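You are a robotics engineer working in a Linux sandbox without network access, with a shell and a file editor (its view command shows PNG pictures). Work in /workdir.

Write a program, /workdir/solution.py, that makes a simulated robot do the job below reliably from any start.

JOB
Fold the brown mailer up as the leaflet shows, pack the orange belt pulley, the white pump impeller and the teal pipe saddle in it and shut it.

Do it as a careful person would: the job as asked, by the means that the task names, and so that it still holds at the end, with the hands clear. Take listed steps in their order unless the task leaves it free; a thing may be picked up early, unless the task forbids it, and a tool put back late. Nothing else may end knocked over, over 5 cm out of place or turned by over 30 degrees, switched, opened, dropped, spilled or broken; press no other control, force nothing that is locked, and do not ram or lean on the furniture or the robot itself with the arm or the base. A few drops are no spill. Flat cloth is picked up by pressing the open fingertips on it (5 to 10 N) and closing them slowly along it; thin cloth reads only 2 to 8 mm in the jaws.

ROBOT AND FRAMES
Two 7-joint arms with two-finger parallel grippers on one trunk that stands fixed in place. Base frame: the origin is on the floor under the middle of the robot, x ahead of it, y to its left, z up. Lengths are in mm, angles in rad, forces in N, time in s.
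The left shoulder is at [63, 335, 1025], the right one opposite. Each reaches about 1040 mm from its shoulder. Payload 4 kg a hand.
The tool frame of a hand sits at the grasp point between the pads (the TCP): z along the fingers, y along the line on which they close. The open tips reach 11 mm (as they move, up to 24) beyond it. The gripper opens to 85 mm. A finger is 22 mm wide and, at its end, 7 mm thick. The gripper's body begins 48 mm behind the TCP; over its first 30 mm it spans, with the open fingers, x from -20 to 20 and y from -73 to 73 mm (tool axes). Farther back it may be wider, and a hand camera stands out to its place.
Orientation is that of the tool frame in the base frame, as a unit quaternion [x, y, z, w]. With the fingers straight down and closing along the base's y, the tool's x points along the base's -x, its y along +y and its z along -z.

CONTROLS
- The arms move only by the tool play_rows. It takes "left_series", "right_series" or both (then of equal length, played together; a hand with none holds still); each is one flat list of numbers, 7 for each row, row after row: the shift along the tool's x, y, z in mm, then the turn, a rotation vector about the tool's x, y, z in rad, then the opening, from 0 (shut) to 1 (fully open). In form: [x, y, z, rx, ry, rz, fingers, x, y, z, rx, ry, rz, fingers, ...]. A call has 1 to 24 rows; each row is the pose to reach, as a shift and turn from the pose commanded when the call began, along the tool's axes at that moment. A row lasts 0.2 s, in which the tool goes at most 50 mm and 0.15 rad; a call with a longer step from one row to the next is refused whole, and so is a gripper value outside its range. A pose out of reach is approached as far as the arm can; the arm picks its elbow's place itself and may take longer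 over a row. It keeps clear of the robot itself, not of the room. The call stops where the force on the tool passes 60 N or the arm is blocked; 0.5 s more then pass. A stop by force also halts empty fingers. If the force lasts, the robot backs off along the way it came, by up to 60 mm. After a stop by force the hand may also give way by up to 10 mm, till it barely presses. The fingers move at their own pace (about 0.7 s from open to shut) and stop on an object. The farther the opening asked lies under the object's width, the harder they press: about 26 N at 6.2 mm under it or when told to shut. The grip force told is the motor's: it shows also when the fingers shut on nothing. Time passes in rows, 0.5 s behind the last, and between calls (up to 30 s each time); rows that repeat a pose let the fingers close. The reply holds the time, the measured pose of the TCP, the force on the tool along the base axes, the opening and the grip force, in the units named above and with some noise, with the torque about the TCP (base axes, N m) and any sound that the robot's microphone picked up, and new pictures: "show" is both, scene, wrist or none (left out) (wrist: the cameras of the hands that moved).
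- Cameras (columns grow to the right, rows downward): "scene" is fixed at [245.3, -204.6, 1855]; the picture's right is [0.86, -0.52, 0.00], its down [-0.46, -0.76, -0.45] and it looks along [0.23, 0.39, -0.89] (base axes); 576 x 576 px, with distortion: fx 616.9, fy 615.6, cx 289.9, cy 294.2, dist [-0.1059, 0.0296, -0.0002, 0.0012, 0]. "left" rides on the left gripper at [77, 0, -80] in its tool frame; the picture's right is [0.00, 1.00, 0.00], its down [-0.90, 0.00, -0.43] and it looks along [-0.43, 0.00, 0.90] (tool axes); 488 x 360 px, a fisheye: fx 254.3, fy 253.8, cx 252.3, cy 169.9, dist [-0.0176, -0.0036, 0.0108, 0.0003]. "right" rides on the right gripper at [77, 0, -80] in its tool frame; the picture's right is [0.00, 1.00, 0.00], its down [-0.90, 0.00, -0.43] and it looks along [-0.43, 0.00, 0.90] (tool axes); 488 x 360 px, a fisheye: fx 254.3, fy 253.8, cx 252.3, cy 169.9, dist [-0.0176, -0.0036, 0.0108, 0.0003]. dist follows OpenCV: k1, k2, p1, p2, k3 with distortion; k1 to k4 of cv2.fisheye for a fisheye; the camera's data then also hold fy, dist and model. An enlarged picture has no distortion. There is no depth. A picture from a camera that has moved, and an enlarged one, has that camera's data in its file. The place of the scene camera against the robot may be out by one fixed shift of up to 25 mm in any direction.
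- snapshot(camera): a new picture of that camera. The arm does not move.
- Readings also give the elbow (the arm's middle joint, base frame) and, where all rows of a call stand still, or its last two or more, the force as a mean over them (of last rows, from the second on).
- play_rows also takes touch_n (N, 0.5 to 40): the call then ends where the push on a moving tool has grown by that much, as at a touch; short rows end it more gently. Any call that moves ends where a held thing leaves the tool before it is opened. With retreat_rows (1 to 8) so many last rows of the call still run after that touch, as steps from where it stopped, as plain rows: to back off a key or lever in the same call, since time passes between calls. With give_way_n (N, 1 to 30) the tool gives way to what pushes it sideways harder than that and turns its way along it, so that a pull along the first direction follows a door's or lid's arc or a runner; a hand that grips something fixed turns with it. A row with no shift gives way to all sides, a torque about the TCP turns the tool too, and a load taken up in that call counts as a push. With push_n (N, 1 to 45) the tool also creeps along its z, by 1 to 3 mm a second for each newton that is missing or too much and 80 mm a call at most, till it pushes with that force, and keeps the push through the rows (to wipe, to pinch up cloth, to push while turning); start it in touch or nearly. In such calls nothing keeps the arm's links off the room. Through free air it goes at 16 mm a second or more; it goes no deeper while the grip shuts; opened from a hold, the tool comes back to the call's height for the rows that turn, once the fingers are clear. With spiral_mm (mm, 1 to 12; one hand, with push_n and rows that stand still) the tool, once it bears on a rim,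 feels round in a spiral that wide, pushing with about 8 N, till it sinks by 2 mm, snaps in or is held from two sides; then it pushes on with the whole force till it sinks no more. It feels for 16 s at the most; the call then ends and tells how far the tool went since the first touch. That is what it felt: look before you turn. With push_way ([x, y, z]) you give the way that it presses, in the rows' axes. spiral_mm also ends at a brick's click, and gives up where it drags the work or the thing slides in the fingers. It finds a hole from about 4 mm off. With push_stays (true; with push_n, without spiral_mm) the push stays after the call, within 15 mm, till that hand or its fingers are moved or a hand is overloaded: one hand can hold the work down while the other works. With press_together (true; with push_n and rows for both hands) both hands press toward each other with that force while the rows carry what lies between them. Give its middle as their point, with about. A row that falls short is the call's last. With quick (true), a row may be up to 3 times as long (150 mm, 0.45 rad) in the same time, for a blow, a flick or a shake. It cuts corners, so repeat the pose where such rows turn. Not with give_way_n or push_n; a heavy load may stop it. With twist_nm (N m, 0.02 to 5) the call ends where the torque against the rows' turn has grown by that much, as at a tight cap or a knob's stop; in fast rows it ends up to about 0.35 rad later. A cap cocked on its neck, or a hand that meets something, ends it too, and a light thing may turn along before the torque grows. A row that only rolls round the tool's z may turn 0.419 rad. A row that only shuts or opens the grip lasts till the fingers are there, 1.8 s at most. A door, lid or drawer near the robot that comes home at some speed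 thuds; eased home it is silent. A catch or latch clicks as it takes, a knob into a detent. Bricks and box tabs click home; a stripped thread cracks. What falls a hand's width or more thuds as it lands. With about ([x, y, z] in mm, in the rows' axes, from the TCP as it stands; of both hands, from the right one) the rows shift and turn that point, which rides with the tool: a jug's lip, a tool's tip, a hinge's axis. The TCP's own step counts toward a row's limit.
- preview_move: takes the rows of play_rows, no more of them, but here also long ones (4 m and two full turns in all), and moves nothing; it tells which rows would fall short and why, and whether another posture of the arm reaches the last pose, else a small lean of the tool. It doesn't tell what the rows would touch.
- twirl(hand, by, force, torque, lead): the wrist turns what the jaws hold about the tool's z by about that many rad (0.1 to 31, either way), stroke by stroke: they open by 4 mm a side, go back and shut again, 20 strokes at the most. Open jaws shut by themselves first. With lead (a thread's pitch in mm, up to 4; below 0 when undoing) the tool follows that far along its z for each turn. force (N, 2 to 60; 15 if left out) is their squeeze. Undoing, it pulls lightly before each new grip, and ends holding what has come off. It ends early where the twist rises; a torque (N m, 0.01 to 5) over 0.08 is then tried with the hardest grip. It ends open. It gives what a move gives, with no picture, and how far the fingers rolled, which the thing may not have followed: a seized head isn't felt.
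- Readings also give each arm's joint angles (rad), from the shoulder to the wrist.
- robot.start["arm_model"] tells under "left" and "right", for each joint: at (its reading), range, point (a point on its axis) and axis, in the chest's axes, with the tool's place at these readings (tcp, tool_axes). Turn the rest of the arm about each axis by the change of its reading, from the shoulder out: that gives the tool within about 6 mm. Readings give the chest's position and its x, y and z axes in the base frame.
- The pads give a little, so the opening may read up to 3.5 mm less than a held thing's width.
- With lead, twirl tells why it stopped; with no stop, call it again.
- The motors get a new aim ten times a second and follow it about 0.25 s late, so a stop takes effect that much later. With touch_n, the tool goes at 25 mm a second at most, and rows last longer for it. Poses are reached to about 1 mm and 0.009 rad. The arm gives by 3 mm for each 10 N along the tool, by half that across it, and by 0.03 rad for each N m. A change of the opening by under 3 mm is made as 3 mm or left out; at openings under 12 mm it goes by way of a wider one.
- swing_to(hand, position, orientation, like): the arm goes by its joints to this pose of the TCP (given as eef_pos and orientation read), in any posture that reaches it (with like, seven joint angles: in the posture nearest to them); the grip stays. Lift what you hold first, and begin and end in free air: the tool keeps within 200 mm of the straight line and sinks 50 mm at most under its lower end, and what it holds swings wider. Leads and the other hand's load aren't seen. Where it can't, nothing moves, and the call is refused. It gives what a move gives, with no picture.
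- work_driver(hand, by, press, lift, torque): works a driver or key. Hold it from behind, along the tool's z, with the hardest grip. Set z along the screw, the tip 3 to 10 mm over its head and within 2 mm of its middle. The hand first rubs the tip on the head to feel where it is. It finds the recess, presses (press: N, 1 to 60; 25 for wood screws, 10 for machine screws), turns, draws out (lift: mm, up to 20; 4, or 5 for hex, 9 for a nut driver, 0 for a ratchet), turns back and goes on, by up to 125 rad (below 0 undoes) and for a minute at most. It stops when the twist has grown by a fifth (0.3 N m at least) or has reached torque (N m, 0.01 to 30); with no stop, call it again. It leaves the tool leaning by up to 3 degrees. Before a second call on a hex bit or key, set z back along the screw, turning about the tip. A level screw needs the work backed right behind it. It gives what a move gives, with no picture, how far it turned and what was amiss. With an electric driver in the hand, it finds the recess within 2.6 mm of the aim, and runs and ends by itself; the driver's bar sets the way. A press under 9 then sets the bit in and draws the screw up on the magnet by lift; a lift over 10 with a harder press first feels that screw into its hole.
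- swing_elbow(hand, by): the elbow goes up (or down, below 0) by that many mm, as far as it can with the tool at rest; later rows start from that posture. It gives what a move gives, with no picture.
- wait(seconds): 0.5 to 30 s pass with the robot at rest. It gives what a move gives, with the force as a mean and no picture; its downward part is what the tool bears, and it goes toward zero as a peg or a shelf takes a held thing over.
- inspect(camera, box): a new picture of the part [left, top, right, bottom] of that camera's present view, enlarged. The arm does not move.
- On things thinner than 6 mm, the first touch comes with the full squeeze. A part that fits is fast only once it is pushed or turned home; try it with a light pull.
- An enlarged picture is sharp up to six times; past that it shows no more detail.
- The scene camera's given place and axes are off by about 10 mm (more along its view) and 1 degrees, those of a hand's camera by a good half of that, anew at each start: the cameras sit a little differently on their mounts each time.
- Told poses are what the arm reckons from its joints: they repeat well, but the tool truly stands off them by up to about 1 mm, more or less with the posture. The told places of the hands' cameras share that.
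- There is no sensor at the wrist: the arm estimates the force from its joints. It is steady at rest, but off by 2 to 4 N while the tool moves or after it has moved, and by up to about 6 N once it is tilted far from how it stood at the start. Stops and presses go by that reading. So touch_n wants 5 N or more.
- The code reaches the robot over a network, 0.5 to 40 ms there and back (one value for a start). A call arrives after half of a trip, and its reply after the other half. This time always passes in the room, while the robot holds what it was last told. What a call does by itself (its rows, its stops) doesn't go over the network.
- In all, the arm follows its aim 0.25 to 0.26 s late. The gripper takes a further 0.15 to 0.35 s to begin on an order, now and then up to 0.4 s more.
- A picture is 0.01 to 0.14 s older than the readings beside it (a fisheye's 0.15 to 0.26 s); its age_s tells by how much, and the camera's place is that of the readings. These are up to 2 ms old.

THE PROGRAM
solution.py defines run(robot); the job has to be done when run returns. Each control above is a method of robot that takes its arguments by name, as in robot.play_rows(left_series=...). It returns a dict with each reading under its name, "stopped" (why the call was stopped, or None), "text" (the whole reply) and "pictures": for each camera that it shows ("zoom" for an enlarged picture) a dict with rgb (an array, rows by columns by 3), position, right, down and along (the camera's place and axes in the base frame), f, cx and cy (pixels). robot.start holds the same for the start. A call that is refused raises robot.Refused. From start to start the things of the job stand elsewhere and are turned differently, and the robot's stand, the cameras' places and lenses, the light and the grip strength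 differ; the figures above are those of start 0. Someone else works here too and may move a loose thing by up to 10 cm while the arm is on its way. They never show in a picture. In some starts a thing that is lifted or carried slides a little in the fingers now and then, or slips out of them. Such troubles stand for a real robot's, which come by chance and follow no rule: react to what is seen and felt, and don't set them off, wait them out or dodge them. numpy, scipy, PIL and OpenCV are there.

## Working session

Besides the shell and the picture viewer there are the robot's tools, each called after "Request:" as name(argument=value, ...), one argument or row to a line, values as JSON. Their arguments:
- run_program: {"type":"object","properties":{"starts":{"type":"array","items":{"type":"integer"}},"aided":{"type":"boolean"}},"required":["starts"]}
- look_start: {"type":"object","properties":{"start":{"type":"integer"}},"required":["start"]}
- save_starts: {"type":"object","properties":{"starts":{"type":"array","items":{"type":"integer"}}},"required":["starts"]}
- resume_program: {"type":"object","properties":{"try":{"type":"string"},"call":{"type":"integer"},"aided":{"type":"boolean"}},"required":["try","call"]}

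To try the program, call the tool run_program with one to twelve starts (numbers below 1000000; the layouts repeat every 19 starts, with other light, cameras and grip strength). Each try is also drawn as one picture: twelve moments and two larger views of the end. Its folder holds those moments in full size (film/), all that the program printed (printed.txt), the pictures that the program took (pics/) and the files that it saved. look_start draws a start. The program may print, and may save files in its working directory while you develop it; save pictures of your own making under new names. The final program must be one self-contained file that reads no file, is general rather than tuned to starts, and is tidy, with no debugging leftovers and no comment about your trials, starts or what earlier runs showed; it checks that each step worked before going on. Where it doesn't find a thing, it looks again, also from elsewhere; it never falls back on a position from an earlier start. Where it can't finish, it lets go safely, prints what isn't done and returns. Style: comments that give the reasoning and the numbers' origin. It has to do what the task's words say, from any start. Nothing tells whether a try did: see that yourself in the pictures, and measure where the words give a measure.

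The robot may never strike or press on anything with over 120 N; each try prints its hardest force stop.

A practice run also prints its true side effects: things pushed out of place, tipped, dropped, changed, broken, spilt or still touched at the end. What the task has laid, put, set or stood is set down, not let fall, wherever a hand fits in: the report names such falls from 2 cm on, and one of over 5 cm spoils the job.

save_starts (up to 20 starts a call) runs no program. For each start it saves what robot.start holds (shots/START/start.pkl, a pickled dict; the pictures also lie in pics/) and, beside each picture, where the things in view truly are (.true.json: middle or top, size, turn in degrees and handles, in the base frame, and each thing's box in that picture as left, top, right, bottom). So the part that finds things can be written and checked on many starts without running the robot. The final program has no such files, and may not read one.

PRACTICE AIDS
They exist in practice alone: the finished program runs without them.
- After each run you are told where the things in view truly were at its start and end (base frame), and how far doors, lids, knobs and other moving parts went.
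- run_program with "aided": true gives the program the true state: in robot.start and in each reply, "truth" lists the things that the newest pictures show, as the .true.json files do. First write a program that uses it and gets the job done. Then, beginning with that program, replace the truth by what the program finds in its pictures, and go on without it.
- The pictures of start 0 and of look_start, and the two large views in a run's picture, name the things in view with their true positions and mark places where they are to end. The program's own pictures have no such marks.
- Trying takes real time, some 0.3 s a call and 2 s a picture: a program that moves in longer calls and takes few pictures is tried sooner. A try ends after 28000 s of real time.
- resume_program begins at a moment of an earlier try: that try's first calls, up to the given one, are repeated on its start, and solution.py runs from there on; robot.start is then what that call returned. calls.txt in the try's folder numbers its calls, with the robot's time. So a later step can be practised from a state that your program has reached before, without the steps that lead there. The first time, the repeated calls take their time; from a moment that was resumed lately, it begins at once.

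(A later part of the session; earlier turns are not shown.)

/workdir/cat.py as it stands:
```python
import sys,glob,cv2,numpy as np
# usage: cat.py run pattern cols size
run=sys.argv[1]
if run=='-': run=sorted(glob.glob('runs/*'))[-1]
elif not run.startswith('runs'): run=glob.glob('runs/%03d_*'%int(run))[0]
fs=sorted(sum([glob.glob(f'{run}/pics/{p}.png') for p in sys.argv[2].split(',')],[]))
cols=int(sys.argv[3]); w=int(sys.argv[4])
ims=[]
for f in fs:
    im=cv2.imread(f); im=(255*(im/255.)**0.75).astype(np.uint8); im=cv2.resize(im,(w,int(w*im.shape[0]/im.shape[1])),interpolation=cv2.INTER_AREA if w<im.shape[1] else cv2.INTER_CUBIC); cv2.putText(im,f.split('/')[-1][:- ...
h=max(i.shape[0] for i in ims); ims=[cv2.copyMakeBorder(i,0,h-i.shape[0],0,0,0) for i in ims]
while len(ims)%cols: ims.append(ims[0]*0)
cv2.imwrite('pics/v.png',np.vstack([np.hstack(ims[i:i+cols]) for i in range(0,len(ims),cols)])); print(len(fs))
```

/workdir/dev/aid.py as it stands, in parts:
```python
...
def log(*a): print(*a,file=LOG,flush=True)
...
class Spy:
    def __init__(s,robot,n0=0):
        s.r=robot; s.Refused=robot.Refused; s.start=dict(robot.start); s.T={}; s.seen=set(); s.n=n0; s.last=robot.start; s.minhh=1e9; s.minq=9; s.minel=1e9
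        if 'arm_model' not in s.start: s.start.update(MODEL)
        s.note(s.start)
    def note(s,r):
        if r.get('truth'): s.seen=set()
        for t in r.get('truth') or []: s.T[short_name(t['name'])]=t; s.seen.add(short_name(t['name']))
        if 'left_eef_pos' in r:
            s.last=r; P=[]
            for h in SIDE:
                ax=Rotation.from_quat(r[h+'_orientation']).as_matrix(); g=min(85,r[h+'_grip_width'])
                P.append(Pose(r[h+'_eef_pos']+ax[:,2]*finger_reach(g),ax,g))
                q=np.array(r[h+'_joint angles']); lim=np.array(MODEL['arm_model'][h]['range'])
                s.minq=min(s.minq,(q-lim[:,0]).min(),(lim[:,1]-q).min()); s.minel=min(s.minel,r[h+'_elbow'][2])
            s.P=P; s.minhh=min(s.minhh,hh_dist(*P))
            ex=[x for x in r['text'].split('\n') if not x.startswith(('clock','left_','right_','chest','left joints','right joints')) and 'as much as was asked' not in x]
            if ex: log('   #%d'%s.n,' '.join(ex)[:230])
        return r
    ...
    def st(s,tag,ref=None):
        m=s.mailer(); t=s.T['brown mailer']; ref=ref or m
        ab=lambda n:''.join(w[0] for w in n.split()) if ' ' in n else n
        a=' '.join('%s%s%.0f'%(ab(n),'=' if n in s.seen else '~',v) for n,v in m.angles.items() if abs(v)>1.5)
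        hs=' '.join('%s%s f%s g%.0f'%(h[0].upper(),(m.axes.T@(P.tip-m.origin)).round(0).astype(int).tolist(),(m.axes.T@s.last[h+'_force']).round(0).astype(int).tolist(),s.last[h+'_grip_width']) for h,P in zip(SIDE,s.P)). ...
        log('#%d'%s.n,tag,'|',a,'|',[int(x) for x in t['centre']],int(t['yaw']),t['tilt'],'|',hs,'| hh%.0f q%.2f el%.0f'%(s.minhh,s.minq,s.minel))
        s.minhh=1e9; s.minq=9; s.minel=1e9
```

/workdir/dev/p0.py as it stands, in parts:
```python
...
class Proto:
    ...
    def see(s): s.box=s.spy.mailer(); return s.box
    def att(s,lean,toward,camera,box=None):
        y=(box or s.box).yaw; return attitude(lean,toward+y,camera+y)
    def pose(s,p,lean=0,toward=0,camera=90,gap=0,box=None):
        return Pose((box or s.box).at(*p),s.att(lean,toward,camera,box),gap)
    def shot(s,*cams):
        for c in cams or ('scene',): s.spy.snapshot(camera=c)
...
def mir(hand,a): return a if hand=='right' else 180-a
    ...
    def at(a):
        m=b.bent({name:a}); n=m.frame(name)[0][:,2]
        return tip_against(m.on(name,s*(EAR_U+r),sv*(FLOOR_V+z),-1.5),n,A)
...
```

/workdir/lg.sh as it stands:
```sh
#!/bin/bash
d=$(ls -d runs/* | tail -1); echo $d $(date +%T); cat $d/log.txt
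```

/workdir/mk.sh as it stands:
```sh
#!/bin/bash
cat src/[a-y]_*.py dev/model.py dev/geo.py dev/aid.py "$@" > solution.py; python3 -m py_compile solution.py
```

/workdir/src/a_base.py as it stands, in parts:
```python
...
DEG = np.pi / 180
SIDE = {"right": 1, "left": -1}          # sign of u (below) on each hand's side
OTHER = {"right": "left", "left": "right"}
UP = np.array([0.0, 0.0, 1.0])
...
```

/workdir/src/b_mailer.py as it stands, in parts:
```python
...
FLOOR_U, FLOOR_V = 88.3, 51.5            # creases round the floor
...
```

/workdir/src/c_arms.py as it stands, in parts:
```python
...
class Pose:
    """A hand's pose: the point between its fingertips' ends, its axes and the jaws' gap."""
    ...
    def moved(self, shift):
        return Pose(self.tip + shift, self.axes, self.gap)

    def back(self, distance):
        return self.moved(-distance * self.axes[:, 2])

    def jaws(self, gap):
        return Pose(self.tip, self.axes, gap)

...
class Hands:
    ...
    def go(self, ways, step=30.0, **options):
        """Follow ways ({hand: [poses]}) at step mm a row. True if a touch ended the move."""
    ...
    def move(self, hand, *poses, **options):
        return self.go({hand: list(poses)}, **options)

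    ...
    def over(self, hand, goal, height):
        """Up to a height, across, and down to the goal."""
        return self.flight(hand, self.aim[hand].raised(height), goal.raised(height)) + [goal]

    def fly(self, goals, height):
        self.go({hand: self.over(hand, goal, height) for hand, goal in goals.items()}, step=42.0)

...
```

```bash
cd /workdir && python3 - <<'E'
s=open('dev/aid.py').read()
s=s.replace("s.minq=min(s.minq,(q-lim[:,0]).min(),(lim[:,1]-q).min());","mg=np.minimum(q-lim[:,0],lim[:,1]-q); s.minq=min(s.minq,(mg.min(),h[0]+str(mg.argmin()+1)));").replace("s.minq=9;","s.minq=(9,'');").replace("q%.2f el%.0f'%(s.minhh,s.minq,s.minel)","q%.2f%s el%.0f'%(s.minhh,*s.minq,s.minel)")
open('dev/aid.py','w').write(s)
E
cat >> dev/p0.py <<'E'
def side(p,hand,shots=False):
    h=p.h; s=SIDE[hand]; o=OTHER[hand]; b=p.see()
    grip=p.pose((-s*45,-FLOOR_V,38),18,mir(o,0),mir(o,0),gap=64)
    h.fly({o:grip.back(50)},860); h.move(o,grip,step=15); h.move(o,*[grip.jaws(g) for g in (50,40,30,20,10,0,0,0)]); p.st('pinched')
    grip=grip.jaws(0)
    def P(u,z,lean,gap):
        A=p.att(lean,mir(hand,0),-90); m=b.axes@np.array([-s*np.cos(lean*DEG),0,np.sin(lean*DEG)])
        return Pose(b.at(s*u,0,z)+m*gap/2,A,gap)
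    h.go({o:[grip.moved(UP*55)],hand:h.over(hand,P(262,12,55,0),850)},step=40); p.st('lifted')
    h.move(hand,P(212,12,55,0),step=15); p.st('under')
    h.go({o:[grip.moved(UP*20),grip.moved(-UP*1)],hand:[P(205,25,55,0),P(190,35,55,0)]},step=8); p.st('down')
    h.move(hand,P(165,42,55,0),P(140,44,55,0),P(124,40,55,0),step=8); p.st('raised')
    h.move(hand,*[P(124-g*0.3,40,55,g) for g in (10,20,30,40,50,60,64,64)],step=8); p.st('opened')
    h.move(hand,P(91,45,55,64),step=6); p.st('up')
    if shots: p.shot()
    h.move(hand,P(91,42,25,60),step=6); p.st('25')
    h.move(hand,P(91,38,0,52),step=6); p.st('0')
    if shots: p.shot(hand)
    h.move(hand,P(91,30,0,48),*[P(90.5,30,0,g) for g in (42,36,30,30)],step=6); p.st('g30')
    h.move(hand,*[P(90,z,0,g) for g,z in ((26,32),(22,33),(18,34),(18,34))],step=6); p.st('g18')
    h.move(hand,*[P(90,35,0,g) for g in (14,14,14)],step=6); p.st('g14')
    q=P(90,35,0,10).jaws(0); h.move(hand,q,q,q,q); p.st('shut')
    if shots: p.shot(hand)
    h.move(hand,q.jaws(30),q.jaws(30),q.jaws(30),q.jaws(30).back(60)); p.st('open')
    h.move(o,grip.jaws(30),grip.jaws(30),grip.jaws(30),grip.jaws(30).back(60)); p.st('free')
E
cat > dev/e11.py <<'E'
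def run(robot):
    p=Proto(robot,83,{'right':85,'left':0}); h=p.h
    log(h.now['right_joint angles'] if 'right_joint angles' in h.now else '')
    side(p,'right',True)
    p.shot()
E
sed -i 's/Proto(robot,83/Proto(robot,82/' dev/e11.py; ./mk.sh dev/p0.py dev/e11.py; tail -3 runs/023*/calls.txt
```

```text
81 196.1 s play_rows
82 197.0 s play_rows
83 197.0 s snapshot
```

Request:
resume_program(
  try="runs/023_start15",
  call=82,
  aided=true,
)

```text
start 15: the program ran to its end; ended at 243 s after 22 calls; force stops 0; side effects: none; picture: runs/024_start15/film.png
truly, at the start (base frame, mm): brown mailer middle [479.0, 160.0, 741.0], turned -87.0 degrees; orange belt pulley middle [561.0, -141.0, 752.0], turned -89.0 degrees; brown mailer inside top [483.0, 160.0, 743.0], turned -87.0 degrees; white pump impeller middle [631.0, -139.0, 752.0], turned -89.0 degrees; teal pipe saddle middle [701.0, -137.0, 752.0], turned -89.0 degrees; brown mailer left outer wall middle [472.0, 282.0, 741.0], turned to -0.0 degrees (shut 90.0, open 0.0); brown mailer left back ear middle [556.0, 272.0, 741.0], turned to 0.0 degrees (shut 90.0, open 0.0); brown mailer back wall middle [564.0, 165.0, 741.0], turned to -0.0 degrees (shut 90.0, open 0.0); brown mailer left wall top middle [469.0, 320.0, 741.0], turned to -0.0 degrees (shut 90.0, open 0.0); brown mailer left front ear middle [389.0, 262.0, 741.0], turned to -0.0 degrees (shut 90.0, open 0.0); brown mailer front wall middle [394.0, 155.0, 741.0], turned to 0.0 degrees (shut 90.0, open 0.0); grey order tray middle [631.0, -139.0, 744.0], turned -89.0 degrees; brown mailer left inner wall middle [467.0, 356.0, 741.0], turned to -0.0 degrees (shut 90.0, open 0.0); brown mailer right inner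 wall middle [491.0, -36.0, 741.0], turned to -0.0 degrees (shut 90.0, open 0.0); brown mailer left lid wing middle [642.0, 272.0, 741.0], turned to 0.0 degrees (shut 90.0, open 0.0); brown mailer lid middle [648.0, 170.0, 741.0], turned to -0.0 degrees (shut 90.0, open 0.0)
truly, at the end (base frame, mm): brown mailer middle [448.0, 172.0, 741.0], turned -91.0 degrees; orange belt pulley middle [561.0, -141.0, 752.0], turned -89.0 degrees; brown mailer inside top [452.0, 172.0, 743.0], turned -91.0 degrees; white pump impeller middle [631.0, -139.0, 752.0], turned -89.0 degrees; teal pipe saddle middle [701.0, -137.0, 752.0], turned -89.0 degrees; brown mailer right front ear middle [410.0, 81.0, 778.0], turned to 73.7 degrees (shut 90.0, open 0.0); brown mailer left front ear middle [415.0, 259.0, 778.0], turned to 85.8 degrees (shut 90.0, open 0.0); brown mailer right back ear middle [488.0, 85.0, 780.0], turned to 86.9 degrees (shut 90.0, open 0.0); brown mailer right lid wing middle [539.0, 68.0, 851.0], turned to 0.1 degrees (shut 90.0, open 0.0); brown mailer front wall middle [390.0, 173.0, 775.0], turned to 79.0 degrees (shut 90.0, open 0.0); brown mailer right inner wall middle [444.0, 7.0, 775.0], turned to 85.4 degrees (shut 90.0, open 0.0); brown mailer right outer wall middle [445.0, 49.0, 742.0], turned to 0.0 degrees (shut 90.0, open 0.0); brown mailer left back ear middle [492.0, 257.0, 780.0], turned to 86.8 degrees (shut 90.0, open 0.0); brown mailer right wall top middle [444.0, 12.0, 742.0], turned to 1.2 degrees (shut 90.0, open 0.0); brown mailer lid middle [541.0, 169.0, 852.0], turned to -0.1 degrees (shut 90.0, open 0.0); brown mailer left outer wall middle [451.0, 294.0, 742.0], turned to 0.2 degrees (shut 90.0, open 0.0)
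truly, parts that move: brown mailer left outer wall turns from 90 (shut) to 0 (open) degrees: -0 at the start, -0 to 2.5 on the way, 0.2 at the end; brown mailer left back ear turns from 90 (shut) to 0 (open) degrees: 0 at the start, 0 to 151.1 on the way, 86.8 at the end; brown mailer back wall turns from 90 (shut) to 0 (open) degrees: -0 at the start, -0 to 69.4 on the way, 69.4 at the end; brown mailer left wall top turns from 90 (shut) to 0 (open) degrees: -0 at the start, -0 to 0.2 on the way, 0.1 at the end; brown mailer left front ear turns from 90 (shut) to 0 (open) degrees: -0 at the start, -3 to 149.3 on the way, 85.8 at the end; brown mailer front wall turns from 90 (shut) to 0 (open) degrees: 0 at the start, 0 to 136.9 on the way, 79 at the end; brown mailer left inner wall turns from 90 (shut) to 0 (open) degrees: -0 at the start, -0.2 to -0 on the way, -0.2 at the end; brown mailer right inner wall turns from 90 (shut) to 0 (open) degrees: -0 at the start, -0.1 to 148.9 on the way, 85.4 at the end
```

```bash
cd /workdir && ./lg.sh; python3 cat.py - '*' 3 500
```

```text
runs/024_start15 02:44:02
[1.321, 1.141, 1.337, 1.625, 1.998, -1.337, -2.943]
#85 pinched | front=90 back=69 rfe=85 rbe=87 lfe=86 lbe=87 | [447, 158, 741] -91 0 | R[176,20,54] f[1,-3,2] g85 L[-43,-52,39] f[0,2,2] g3 | hh143 q0.11r7 el1194
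#87 lifted | front=59 back=69 rfe=85 rbe~87 lfe=86 lbe=87 | [439, 159, 769] -91 31 | R[264,7,12] f[0,1,-2] g0 L[-43,-44,93] f[0,1,-2] g3 | hh258 q0.39l4 el1219
#88 under | front=72 back=68 rfe=85 rbe=87 ro=10 rt=4 ri=4 lfe=86 lbe=87 | [441, 173, 773] -94 21 | R[231,20,12] f[4,3,-4] g0 L[-29,-49,93] f[-4,-1,-2] g4 | hh267 q0.39l4 el1226
#89 down | front=90 back=68 rfe=85 rbe=87 rt=12 ri=28 lfe=86 lbe=87 | [447, 177, 742] -90 0 | R[216,-2,38] f[10,-1,4] g0 L[-30,-51,39] f[-10,0,2] g3 | hh236 q0.33l4 el1254
#90 raised | front=90 back=68 rfe=85 rbe=87 ro=9 rt=12 ri=113 lfe=86 lbe=87 | [448, 173, 742] -90 0 | R[141,-4,40] f[2,-1,0] g0 L[-31,-52,39] f[-2,0,-2] g3 | hh163 q0.33l4 el1258
#91 opened | front=90 back=69 rfe=85 rbe=87 ro=2 rt=8 ri=134 lfe=86 lbe=87 | [447, 172, 742] -91 0 | R[101,0,66] f[1,-1,-3] g64 L[-30,-52,39] f[0,-1,0] g3 | hh111 q0.33l4 el1279
#92 up | front=90 back=69 rfe=85 rbe=87 ro=2 rt=8 ri=138 lfe=86 lbe=87 | [447, 172, 742] -91 0 | R[88,-1,71] f[-1,-1,-1] g64 L[-30,-52,39] f[1,0,2] g3 | hh99 q0.33l4 el1283
#94 25 | front=90 back=69 rfe=85 rbe=87 rt=7 ri=139 lfe=86 lbe=87 | [447, 172, 741] -91 0 | R[79,-1,55] f[1,0,0] g62 L[-30,-52,39] f[0,0,-1] g3 | hh79 q0.33l4 el1309
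#95 0 | front=90 back=69 rfe=85 rbe=87 rt=7 ri=141 lfe=86 lbe=87 | [447, 172, 742] -91 0 | R[81,-1,38] f[1,-4,4] g53 L[-30,-52,39] f[0,0,0] g3 | hh46 q0.33l4 el1242
#97 g30 | front=90 back=69 rfe=85 rbe=87 rt~7 ri=149 lfe=86 lbe=87 | [447, 172, 742] -91 0 | R[90,-1,30] f[-2,-3,1] g30 L[-30,-52,39] f[1,1,0] g3 | hh55 q0.33l4 el1245
#98 g18 | front=90 back=69 rfe=84 rbe=87 rt~7 ri=146 lfe=86 lbe=87 | [447, 172, 742] -91 0 | R[96,0,34] f[2,-2,2] g18 L[-30,-52,39] f[1,1,0] g3 | hh62 q0.33l4 el1250
#99 g14 | front=90 back=69 rfe=78 rbe=87 rt~7 ri=145 lfe=86 lbe=87 | [447, 172, 742] -91 0 | R[98,-1,35] f[0,-2,0] g14 L[-30,-52,39] f[1,2,1] g3 | hh64 q0.33l4 el1251
#100 shut | front=90 back=69 rfe=74 rbe=87 rt~7 ri=147 lfe=86 lbe=87 | [447, 171, 742] -91 0 | R[98,0,35] f[-2,-2,2] g4 L[-30,-52,39] f[1,1,1] g3 | hh64 q0.33l4 el1252
#102 open | front=90 back=69 rfe=74 rbe=87 rt~7 ri=86 lfe=86 lbe=87 | [447, 171, 742] -91 0 | R[99,-1,95] f[0,-3,1] g30 L[-30,-52,39] f[0,1,0] g3 | hh58 q0.33l4 el1276
#103 free | front=79 back=69 rfe=74 rbe=87 rt~7 ri=85 lfe=86 lbe=87 | [448, 172, 741] -91 0 | R[100,-2,95] f[0,-2,0] g30 L[-49,-52,96] f[1,1,-1] g30 | hh84 q0.39l4 el1276
4
```

```bash
cd /workdir; ls; ls src dev runs; cat mk.sh lg.sh
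```

```text
__pycache__
cat.py
dev
lg.sh
mk.sh
pics
runs
shots
solution.py
src
start0
truth_tab.py
dev:
aid.py
cam.py
e1.py
e10.py
e11.py
e2.py
e3.py
e4.py
e5.py
e6.py
e7.py
e8.py
e9.py
geo.py
kin.py
lib0.py
load.py
model.py
p0.py
t1.py
t2.py
t3.py
t4.py
t5.py
x0.py

runs:
002_start4
003_start15
004_start15
005_start15
006_start15
007_start15
008_start15
009_start15
010_start0
011_start15
012_start15
013_start17
014_start15
015_start17
016_start10
017_start15
018_start15
019_start15
020_start15
021_start15
022_start15
023_start15
024_start15

src:
a_base.py
b_mailer.py
c_arms.py
#!/bin/bash
cat src/[a-y]_*.py dev/model.py dev/geo.py dev/aid.py "$@" > solution.py; python3 -m py_compile solution.py
#!/bin/bash
d=$(ls -d runs/* | tail -1); echo $d $(date +%T); cat $d/log.txt
```

```bash
cd /workdir; cat src/a_base.py src/b_mailer.py src/c_arms.py
```

```text
import cv2
import numpy as np
from scipy.spatial.transform import Rotation

DEG = np.pi / 180
SIDE = {"right": 1, "left": -1}          # sign of u (below) on each hand's side
OTHER = {"right": "left", "left": "right"}
UP = np.array([0.0, 0.0, 1.0])


class Trouble(Exception):
    """A step has not worked."""


def unit(v):
    v = np.asarray(v, float)
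    return v / np.linalg.norm(v)


def turn(v):
    """Rotation matrix of a rotation vector."""
    return cv2.Rodrigues(np.asarray(v, float))[0]


def turn_of(R):
    return Rotation.from_matrix(R).as_rotvec()


def heading(deg):
    return np.array([np.cos(deg * DEG), np.sin(deg * DEG), 0.0])


def span(a, b, step):
    """Evenly spaced values from a to b, both included, at most step apart."""
    return np.linspace(a, b, max(2, int(np.ceil(abs(b - a) / step)) + 1))


# ---------------------------------------------------------------- the mailer
# Its own axes: u along the long side, v toward the lid, z up from the table,
# with the origin under the middle of the floor panel. All sizes were measured
# on the flat blank.

CARD = 3.0
FLOOR_U, FLOOR_V = 88.3, 51.5            # creases round the floor
WALL = 68.0                              # crease to crease, all four walls
EAR_U, WING_U = 85.0, 77.0               # creases of the ears and the lid's wings
TOP_U, INNER_U = FLOOR_U + WALL, FLOOR_U + WALL + 7.0
LID_V, TUCK_V = FLOOR_V + WALL, 219.0


def both_sides(half):
    return half + [(-u, v) for u, v in half[::-1]]


def cut_panels():
    """name: (parent, point on the crease, its axis, outline on the flat blank)."""
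    panels = {
        "floor": (None, None, None, both_sides([(FLOOR_U, -FLOOR_V), (FLOOR_U, FLOOR_V)])),
        "front": ("floor", (0, -FLOOR_V), (-1, 0), both_sides(
            [(4, -110), (9, -114), (11, -120), (86.5, -120), (86.5, -FLOOR_V)])),
        "back": ("floor", (0, FLOOR_V), (1, 0), both_sides([(86.5, FLOOR_V), (86.5, LID_V)])),
        "lid": ("back", (0, LID_V), (1, 0), both_sides([(78.5, LID_V), (78.5, TUCK_V)])),
        "tuck": ("lid", (0, TUCK_V), (1, 0), both_sides(
            [(73.5, TUCK_V), (73.5, 259), (70.5, 270), (62.5, 278), (51.5, 281)])),
    }
    ear = [(EAR_U, 53.5), (131, 53.5), (135, 57), (135, 100), (110, 115.5), (EAR_U, 116.5)]
    flaps = [
        ("front ear", "front", EAR_U, [(u, -v) for u, v in ear[::-1]]),
        ("back ear", "back", EAR_U, ear),
        ("wing", "lid", WING_U, [(WING_U, 121), (86, 121.5), (100, 125.5), (113, 134),
                                 (126, 147), (138.5, 163.5), (138.5, 191), (WING_U, 213)]),
        ("outer", "floor", FLOOR_U, [(FLOOR_U, -52.5), (TOP_U, -52.5), (TOP_U, 52.5), (FLOOR_U, 52.5)]),
        ("top", "outer", TOP_U, [(TOP_U, -48), (INNER_U, -48), (INNER_U, 48), (TOP_U, 48)]),
        ("inner", "top", INNER_U, [(INNER_U, -48), (231, -45), (231, 45), (INNER_U, 48)]),
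    ]
    for hand, s in SIDE.items():
        for name, parent, at, outline in flaps:
            if parent in ("outer", "top"):
                parent = f"{hand} {parent}"
            panels[f"{hand} {name}"] = (parent, (s * at, 0), (0, -s),
                                        [(s * u, v) for u, v in outline[::s]])
    return panels


PANELS = cut_panels()
CREASES = [name for name in PANELS if name != "floor"]


class Mailer:
    """Where the mailer lies, and the angle of each crease (degrees from flat)."""

    def __init__(self, origin, yaw, angles=None):
        self.origin = np.array(origin, float)
        self.yaw = float(yaw)
        self.angles = dict.fromkeys(CREASES, 0.0)
        self.angles.update(angles or {})
        self.axes = turn(UP * yaw * DEG)

    def bent(self, angles):
        return Mailer(self.origin, self.yaw, {**self.angles, **angles})

    def at(self, u, v, z):
        return self.origin + self.axes @ np.array([u, v, z], float)

    def frame(self, name):
        """Turn and shift that take flat (u, v, height over the card's middle) to the base frame."""
        parent, point, axis, _ = PANELS[name]
        if parent is None:
            return self.axes, self.at(0, 0, CARD / 2)
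        R, t = self.frame(parent)
        fold = turn(np.array([*axis, 0.0]) * self.angles[name] * DEG)
        point = np.array([*point, 0.0])
        return R @ fold, t + R @ (point - fold @ point)

    def on(self, name, u, v, height=0.0):
        R, t = self.frame(name)
        return t + R @ np.array([u, v, height], float)

    def outline(self, name, height=0.0):
        R, t = self.frame(name)
        return np.array([(u, v, height) for u, v in PANELS[name][3]]) @ R.T + t


# ------------------------------------------------------------------ the arms

FINGER_X, FINGER_Y = 11.0, 6.6           # half width and thickness of a fingertip
OPEN = 85.0
FINGERS_DOWN = np.diag([1.0, -1.0, -1.0])


def finger_reach(gap):
    """How far the tips stand beyond the TCP: they swing on 57.5 mm links, from 11 (open) to 24."""
    return np.sqrt(57.5 ** 2 - (gap / 2 - 5.5) ** 2) - 33.2


def attitude(lean, toward, camera):
    """Tool axes of a hand that leans from upright by lean toward a heading; camera is the
    heading of its camera before it leans (degrees)."""
    return turn(heading(toward + 90) * lean * DEG) @ turn(UP * camera * DEG) @ FINGERS_DOWN


class Pose:
    """A hand's pose: the point between its fingertips' ends, its axes and the jaws' gap."""

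    def __init__(self, tip, axes, gap=0.0):
        self.tip, self.axes, self.gap = np.array(tip, float), axes, float(gap)

    @property
    def tcp(self):
        return self.tip - self.axes[:, 2] * finger_reach(self.gap)

    def moved(self, shift):
        return Pose(self.tip + shift, self.axes, self.gap)

    def back(self, distance):
        return self.moved(-distance * self.axes[:, 2])

    def jaws(self, gap):
        return Pose(self.tip, self.axes, gap)

    def raised(self, z):
        return self.moved(UP * max(0.0, z - self.tip[2]))


class Chain:
    """Kinematics of one arm, from the model that the robot gives."""

    def __init__(self, start, hand):
        model = start["arm_model"][hand]
        chest, at = np.array(start["chest axes"]).T, np.array(start["chest position"])
        self.zero, self.limits = np.array(model["at"]), np.array(model["range"])
        self.points = np.array(model["point"]) @ chest.T + at
        self.axes = np.array([unit(chest @ a) for a in model["axis"]])
        self.tcp = chest @ model["tcp"] + at
        self.tool = Rotation.from_matrix(chest @ np.array(model["tool_axes"]).T).as_matrix()

    def forward(self, q):
        R, t, points, axes = np.eye(3), np.zeros(3), [], []
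        for point, axis, angle in zip(self.points, self.axes, q - self.zero):
            points.append(R @ point + t)
            axes.append(R @ axis)
            R = R @ turn(axis * angle)
            t = points[-1] - R @ point
        return R @ self.tcp + t, R @ self.tool, np.array(points), np.array(axes)

    def solve(self, pose, q):
        """Joint angles for a pose, by damped Newton steps from q; None if there are none."""
        for _ in range(60):
            tcp, R, points, axes = self.forward(q)
            error = np.r_[(pose.tcp - tcp) / 300, turn_of(pose.axes @ R.T)]
            if np.abs(error).max() < 1e-3:
                return q
            J = np.vstack([np.cross(axes, tcp - points).T / 300, axes.T])
            step = J.T @ np.linalg.solve(J @ J.T + 1e-3 * np.eye(6), error)
            q = q + step * min(1.0, 0.4 / np.abs(step).max())
        return None


class Hands:
    """Moves both hands through poses given in the base frame."""

    def __init__(self, robot):
        self.robot = robot
        self.now = robot.start
        self.aim = {}
        for hand in SIDE:
            self.take_reading(hand, self.now[f"{hand}_grip_width"])

    def call(self, control, **arguments):
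        reply = getattr(self.robot, control)(**arguments)
        if "left_eef_pos" in reply:
            self.now = reply
        return reply

    def measured(self, hand, gap=None):
        axes = Rotation.from_quat(self.now[f"{hand}_orientation"]).as_matrix()
        gap = min(OPEN, self.now[f"{hand}_grip_width"]) if gap is None else gap
        return Pose(self.now[f"{hand}_eef_pos"] + axes[:, 2] * finger_reach(gap), axes, gap)

    def take_reading(self, hand, gap):
        self.aim[hand] = self.measured(hand, min(gap, OPEN))

    def rows_through(self, ways, step):
        """Poses 0.2 s apart along the ways, which the hands follow in step with each other."""
        rows = {hand: [] for hand in ways}
        last = {hand: self.aim[hand] for hand in ways}
        for i in range(max(map(len, ways.values()))):
            goal = {hand: way[min(i, len(way) - 1)] for hand, way in ways.items()}
            twist = {hand: turn_of(last[hand].axes.T @ goal[hand].axes) for hand in ways}
            n = int(np.ceil(max(max(np.linalg.norm(goal[h].tip - last[h].tip) / step,
                                    np.linalg.norm(twist[h]) / 0.13,
                                    abs(goal[h].gap - last[h].gap) / 20, 0.5) for h in ways)))
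            for hand in ways:
                a, b = last[hand], goal[hand]
                rows[hand] += [Pose(a.tip + (b.tip - a.tip) * k, a.axes @ turn(twist[hand] * k),
                                    a.gap + (b.gap - a.gap) * k) for k in np.arange(1, n + 1) / n]
            last = goal
        return rows

    def go(self, ways, step=30.0, **options):
        """Follow ways ({hand: [poses]}) at step mm a row. True if a touch ended the move."""
        rows = self.rows_through(ways, step)
        for first in range(0, max(map(len, rows.values())), 24):
            series = {}
            for hand, poses in rows.items():
                base = self.aim[hand]
                series[f"{hand}_series"] = [
                    float(x) for p in poses[first:first + 24]
                    for x in (*base.axes.T @ (p.tcp - base.tcp), *turn_of(base.axes.T @ p.axes),
                              p.gap / OPEN)]
            reply = self.call("play_rows", **series, **options)
            for hand, poses in rows.items():
                self.aim[hand] = poses[first:first + 24][-1]
            if reply["stopped"] or "out of reach" in reply["text"]:
                for hand in rows:
                    self.take_reading(hand, self.aim[hand].gap)
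                if "touch_n" in options and "as much as was asked" in (reply["stopped"] or ""):
                    return True
                raise Trouble(reply["stopped"] or [x for x in reply["text"].split("\n") if "out of reach" in x][0])
        return False

    def move(self, hand, *poses, **options):
        return self.go({hand: list(poses)}, **options)

    def wait(self, seconds):
        self.call("wait", seconds=seconds)

    @staticmethod
    def lean_and_camera(hand, axes):
        """Undo attitude(). The last joint's stop lies where the camera faces the arm's own
        outer side and the robot, so the camera's heading is counted from there."""
        tilt = np.cross(UP, -axes[:, 2])
        lean = tilt * np.arctan2(np.linalg.norm(tilt), -axes[2, 2]) / max(np.linalg.norm(tilt), 1e-9)
        x = turn(-lean) @ axes[:, 0]
        camera = np.arctan2(x[1], x[0]) / DEG
        return lean, SIDE[hand] * ((SIDE[hand] * camera + 135) % 360 - 135)

    def flight(self, hand, start, goal):
        """Poses on the straight line from start to goal that turn the wrist the way round it can."""
        (lean0, camera0), (lean1, camera1) = (self.lean_and_camera(hand, p.axes) for p in (start, goal))
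        rows = max(np.linalg.norm(goal.tip - start.tip) / 40,
                   (np.linalg.norm(lean1 - lean0) + abs(camera1 - camera0) * DEG) / 0.13, 1)
        return [Pose(start.tip + (goal.tip - start.tip) * k,
                     turn(lean0 + (lean1 - lean0) * k) @ attitude(0, 0, camera0 + (camera1 - camera0) * k),
                     start.gap + (goal.gap - start.gap) * k)
                for k in np.linspace(0, 1, int(np.ceil(rows)) + 1)]

    def over(self, hand, goal, height):
        """Up to a height, across, and down to the goal."""
        return self.flight(hand, self.aim[hand].raised(height), goal.raised(height)) + [goal]

    def fly(self, goals, height):
        self.go({hand: self.over(hand, goal, height) for hand, goal in goals.items()}, step=42.0)

    def swing(self, hand, pose):
        """Go to a pose by the joints, into the posture with the elbow up and a little outward."""
        chain = Chain(self.robot.start, hand)
        like = chain.solve(pose, np.array([-0.2, 0.5, -0.6, 1.5, 0.3, 1.3, 1.5]))
        self.call("swing_to", hand=hand, position=pose.tcp.tolist(),
                  orientation=Rotation.from_matrix(pose.axes).as_quat().tolist(), like=like.tolist())
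        self.take_reading(hand, self.aim[hand].gap)
        self.move(hand, pose)
```

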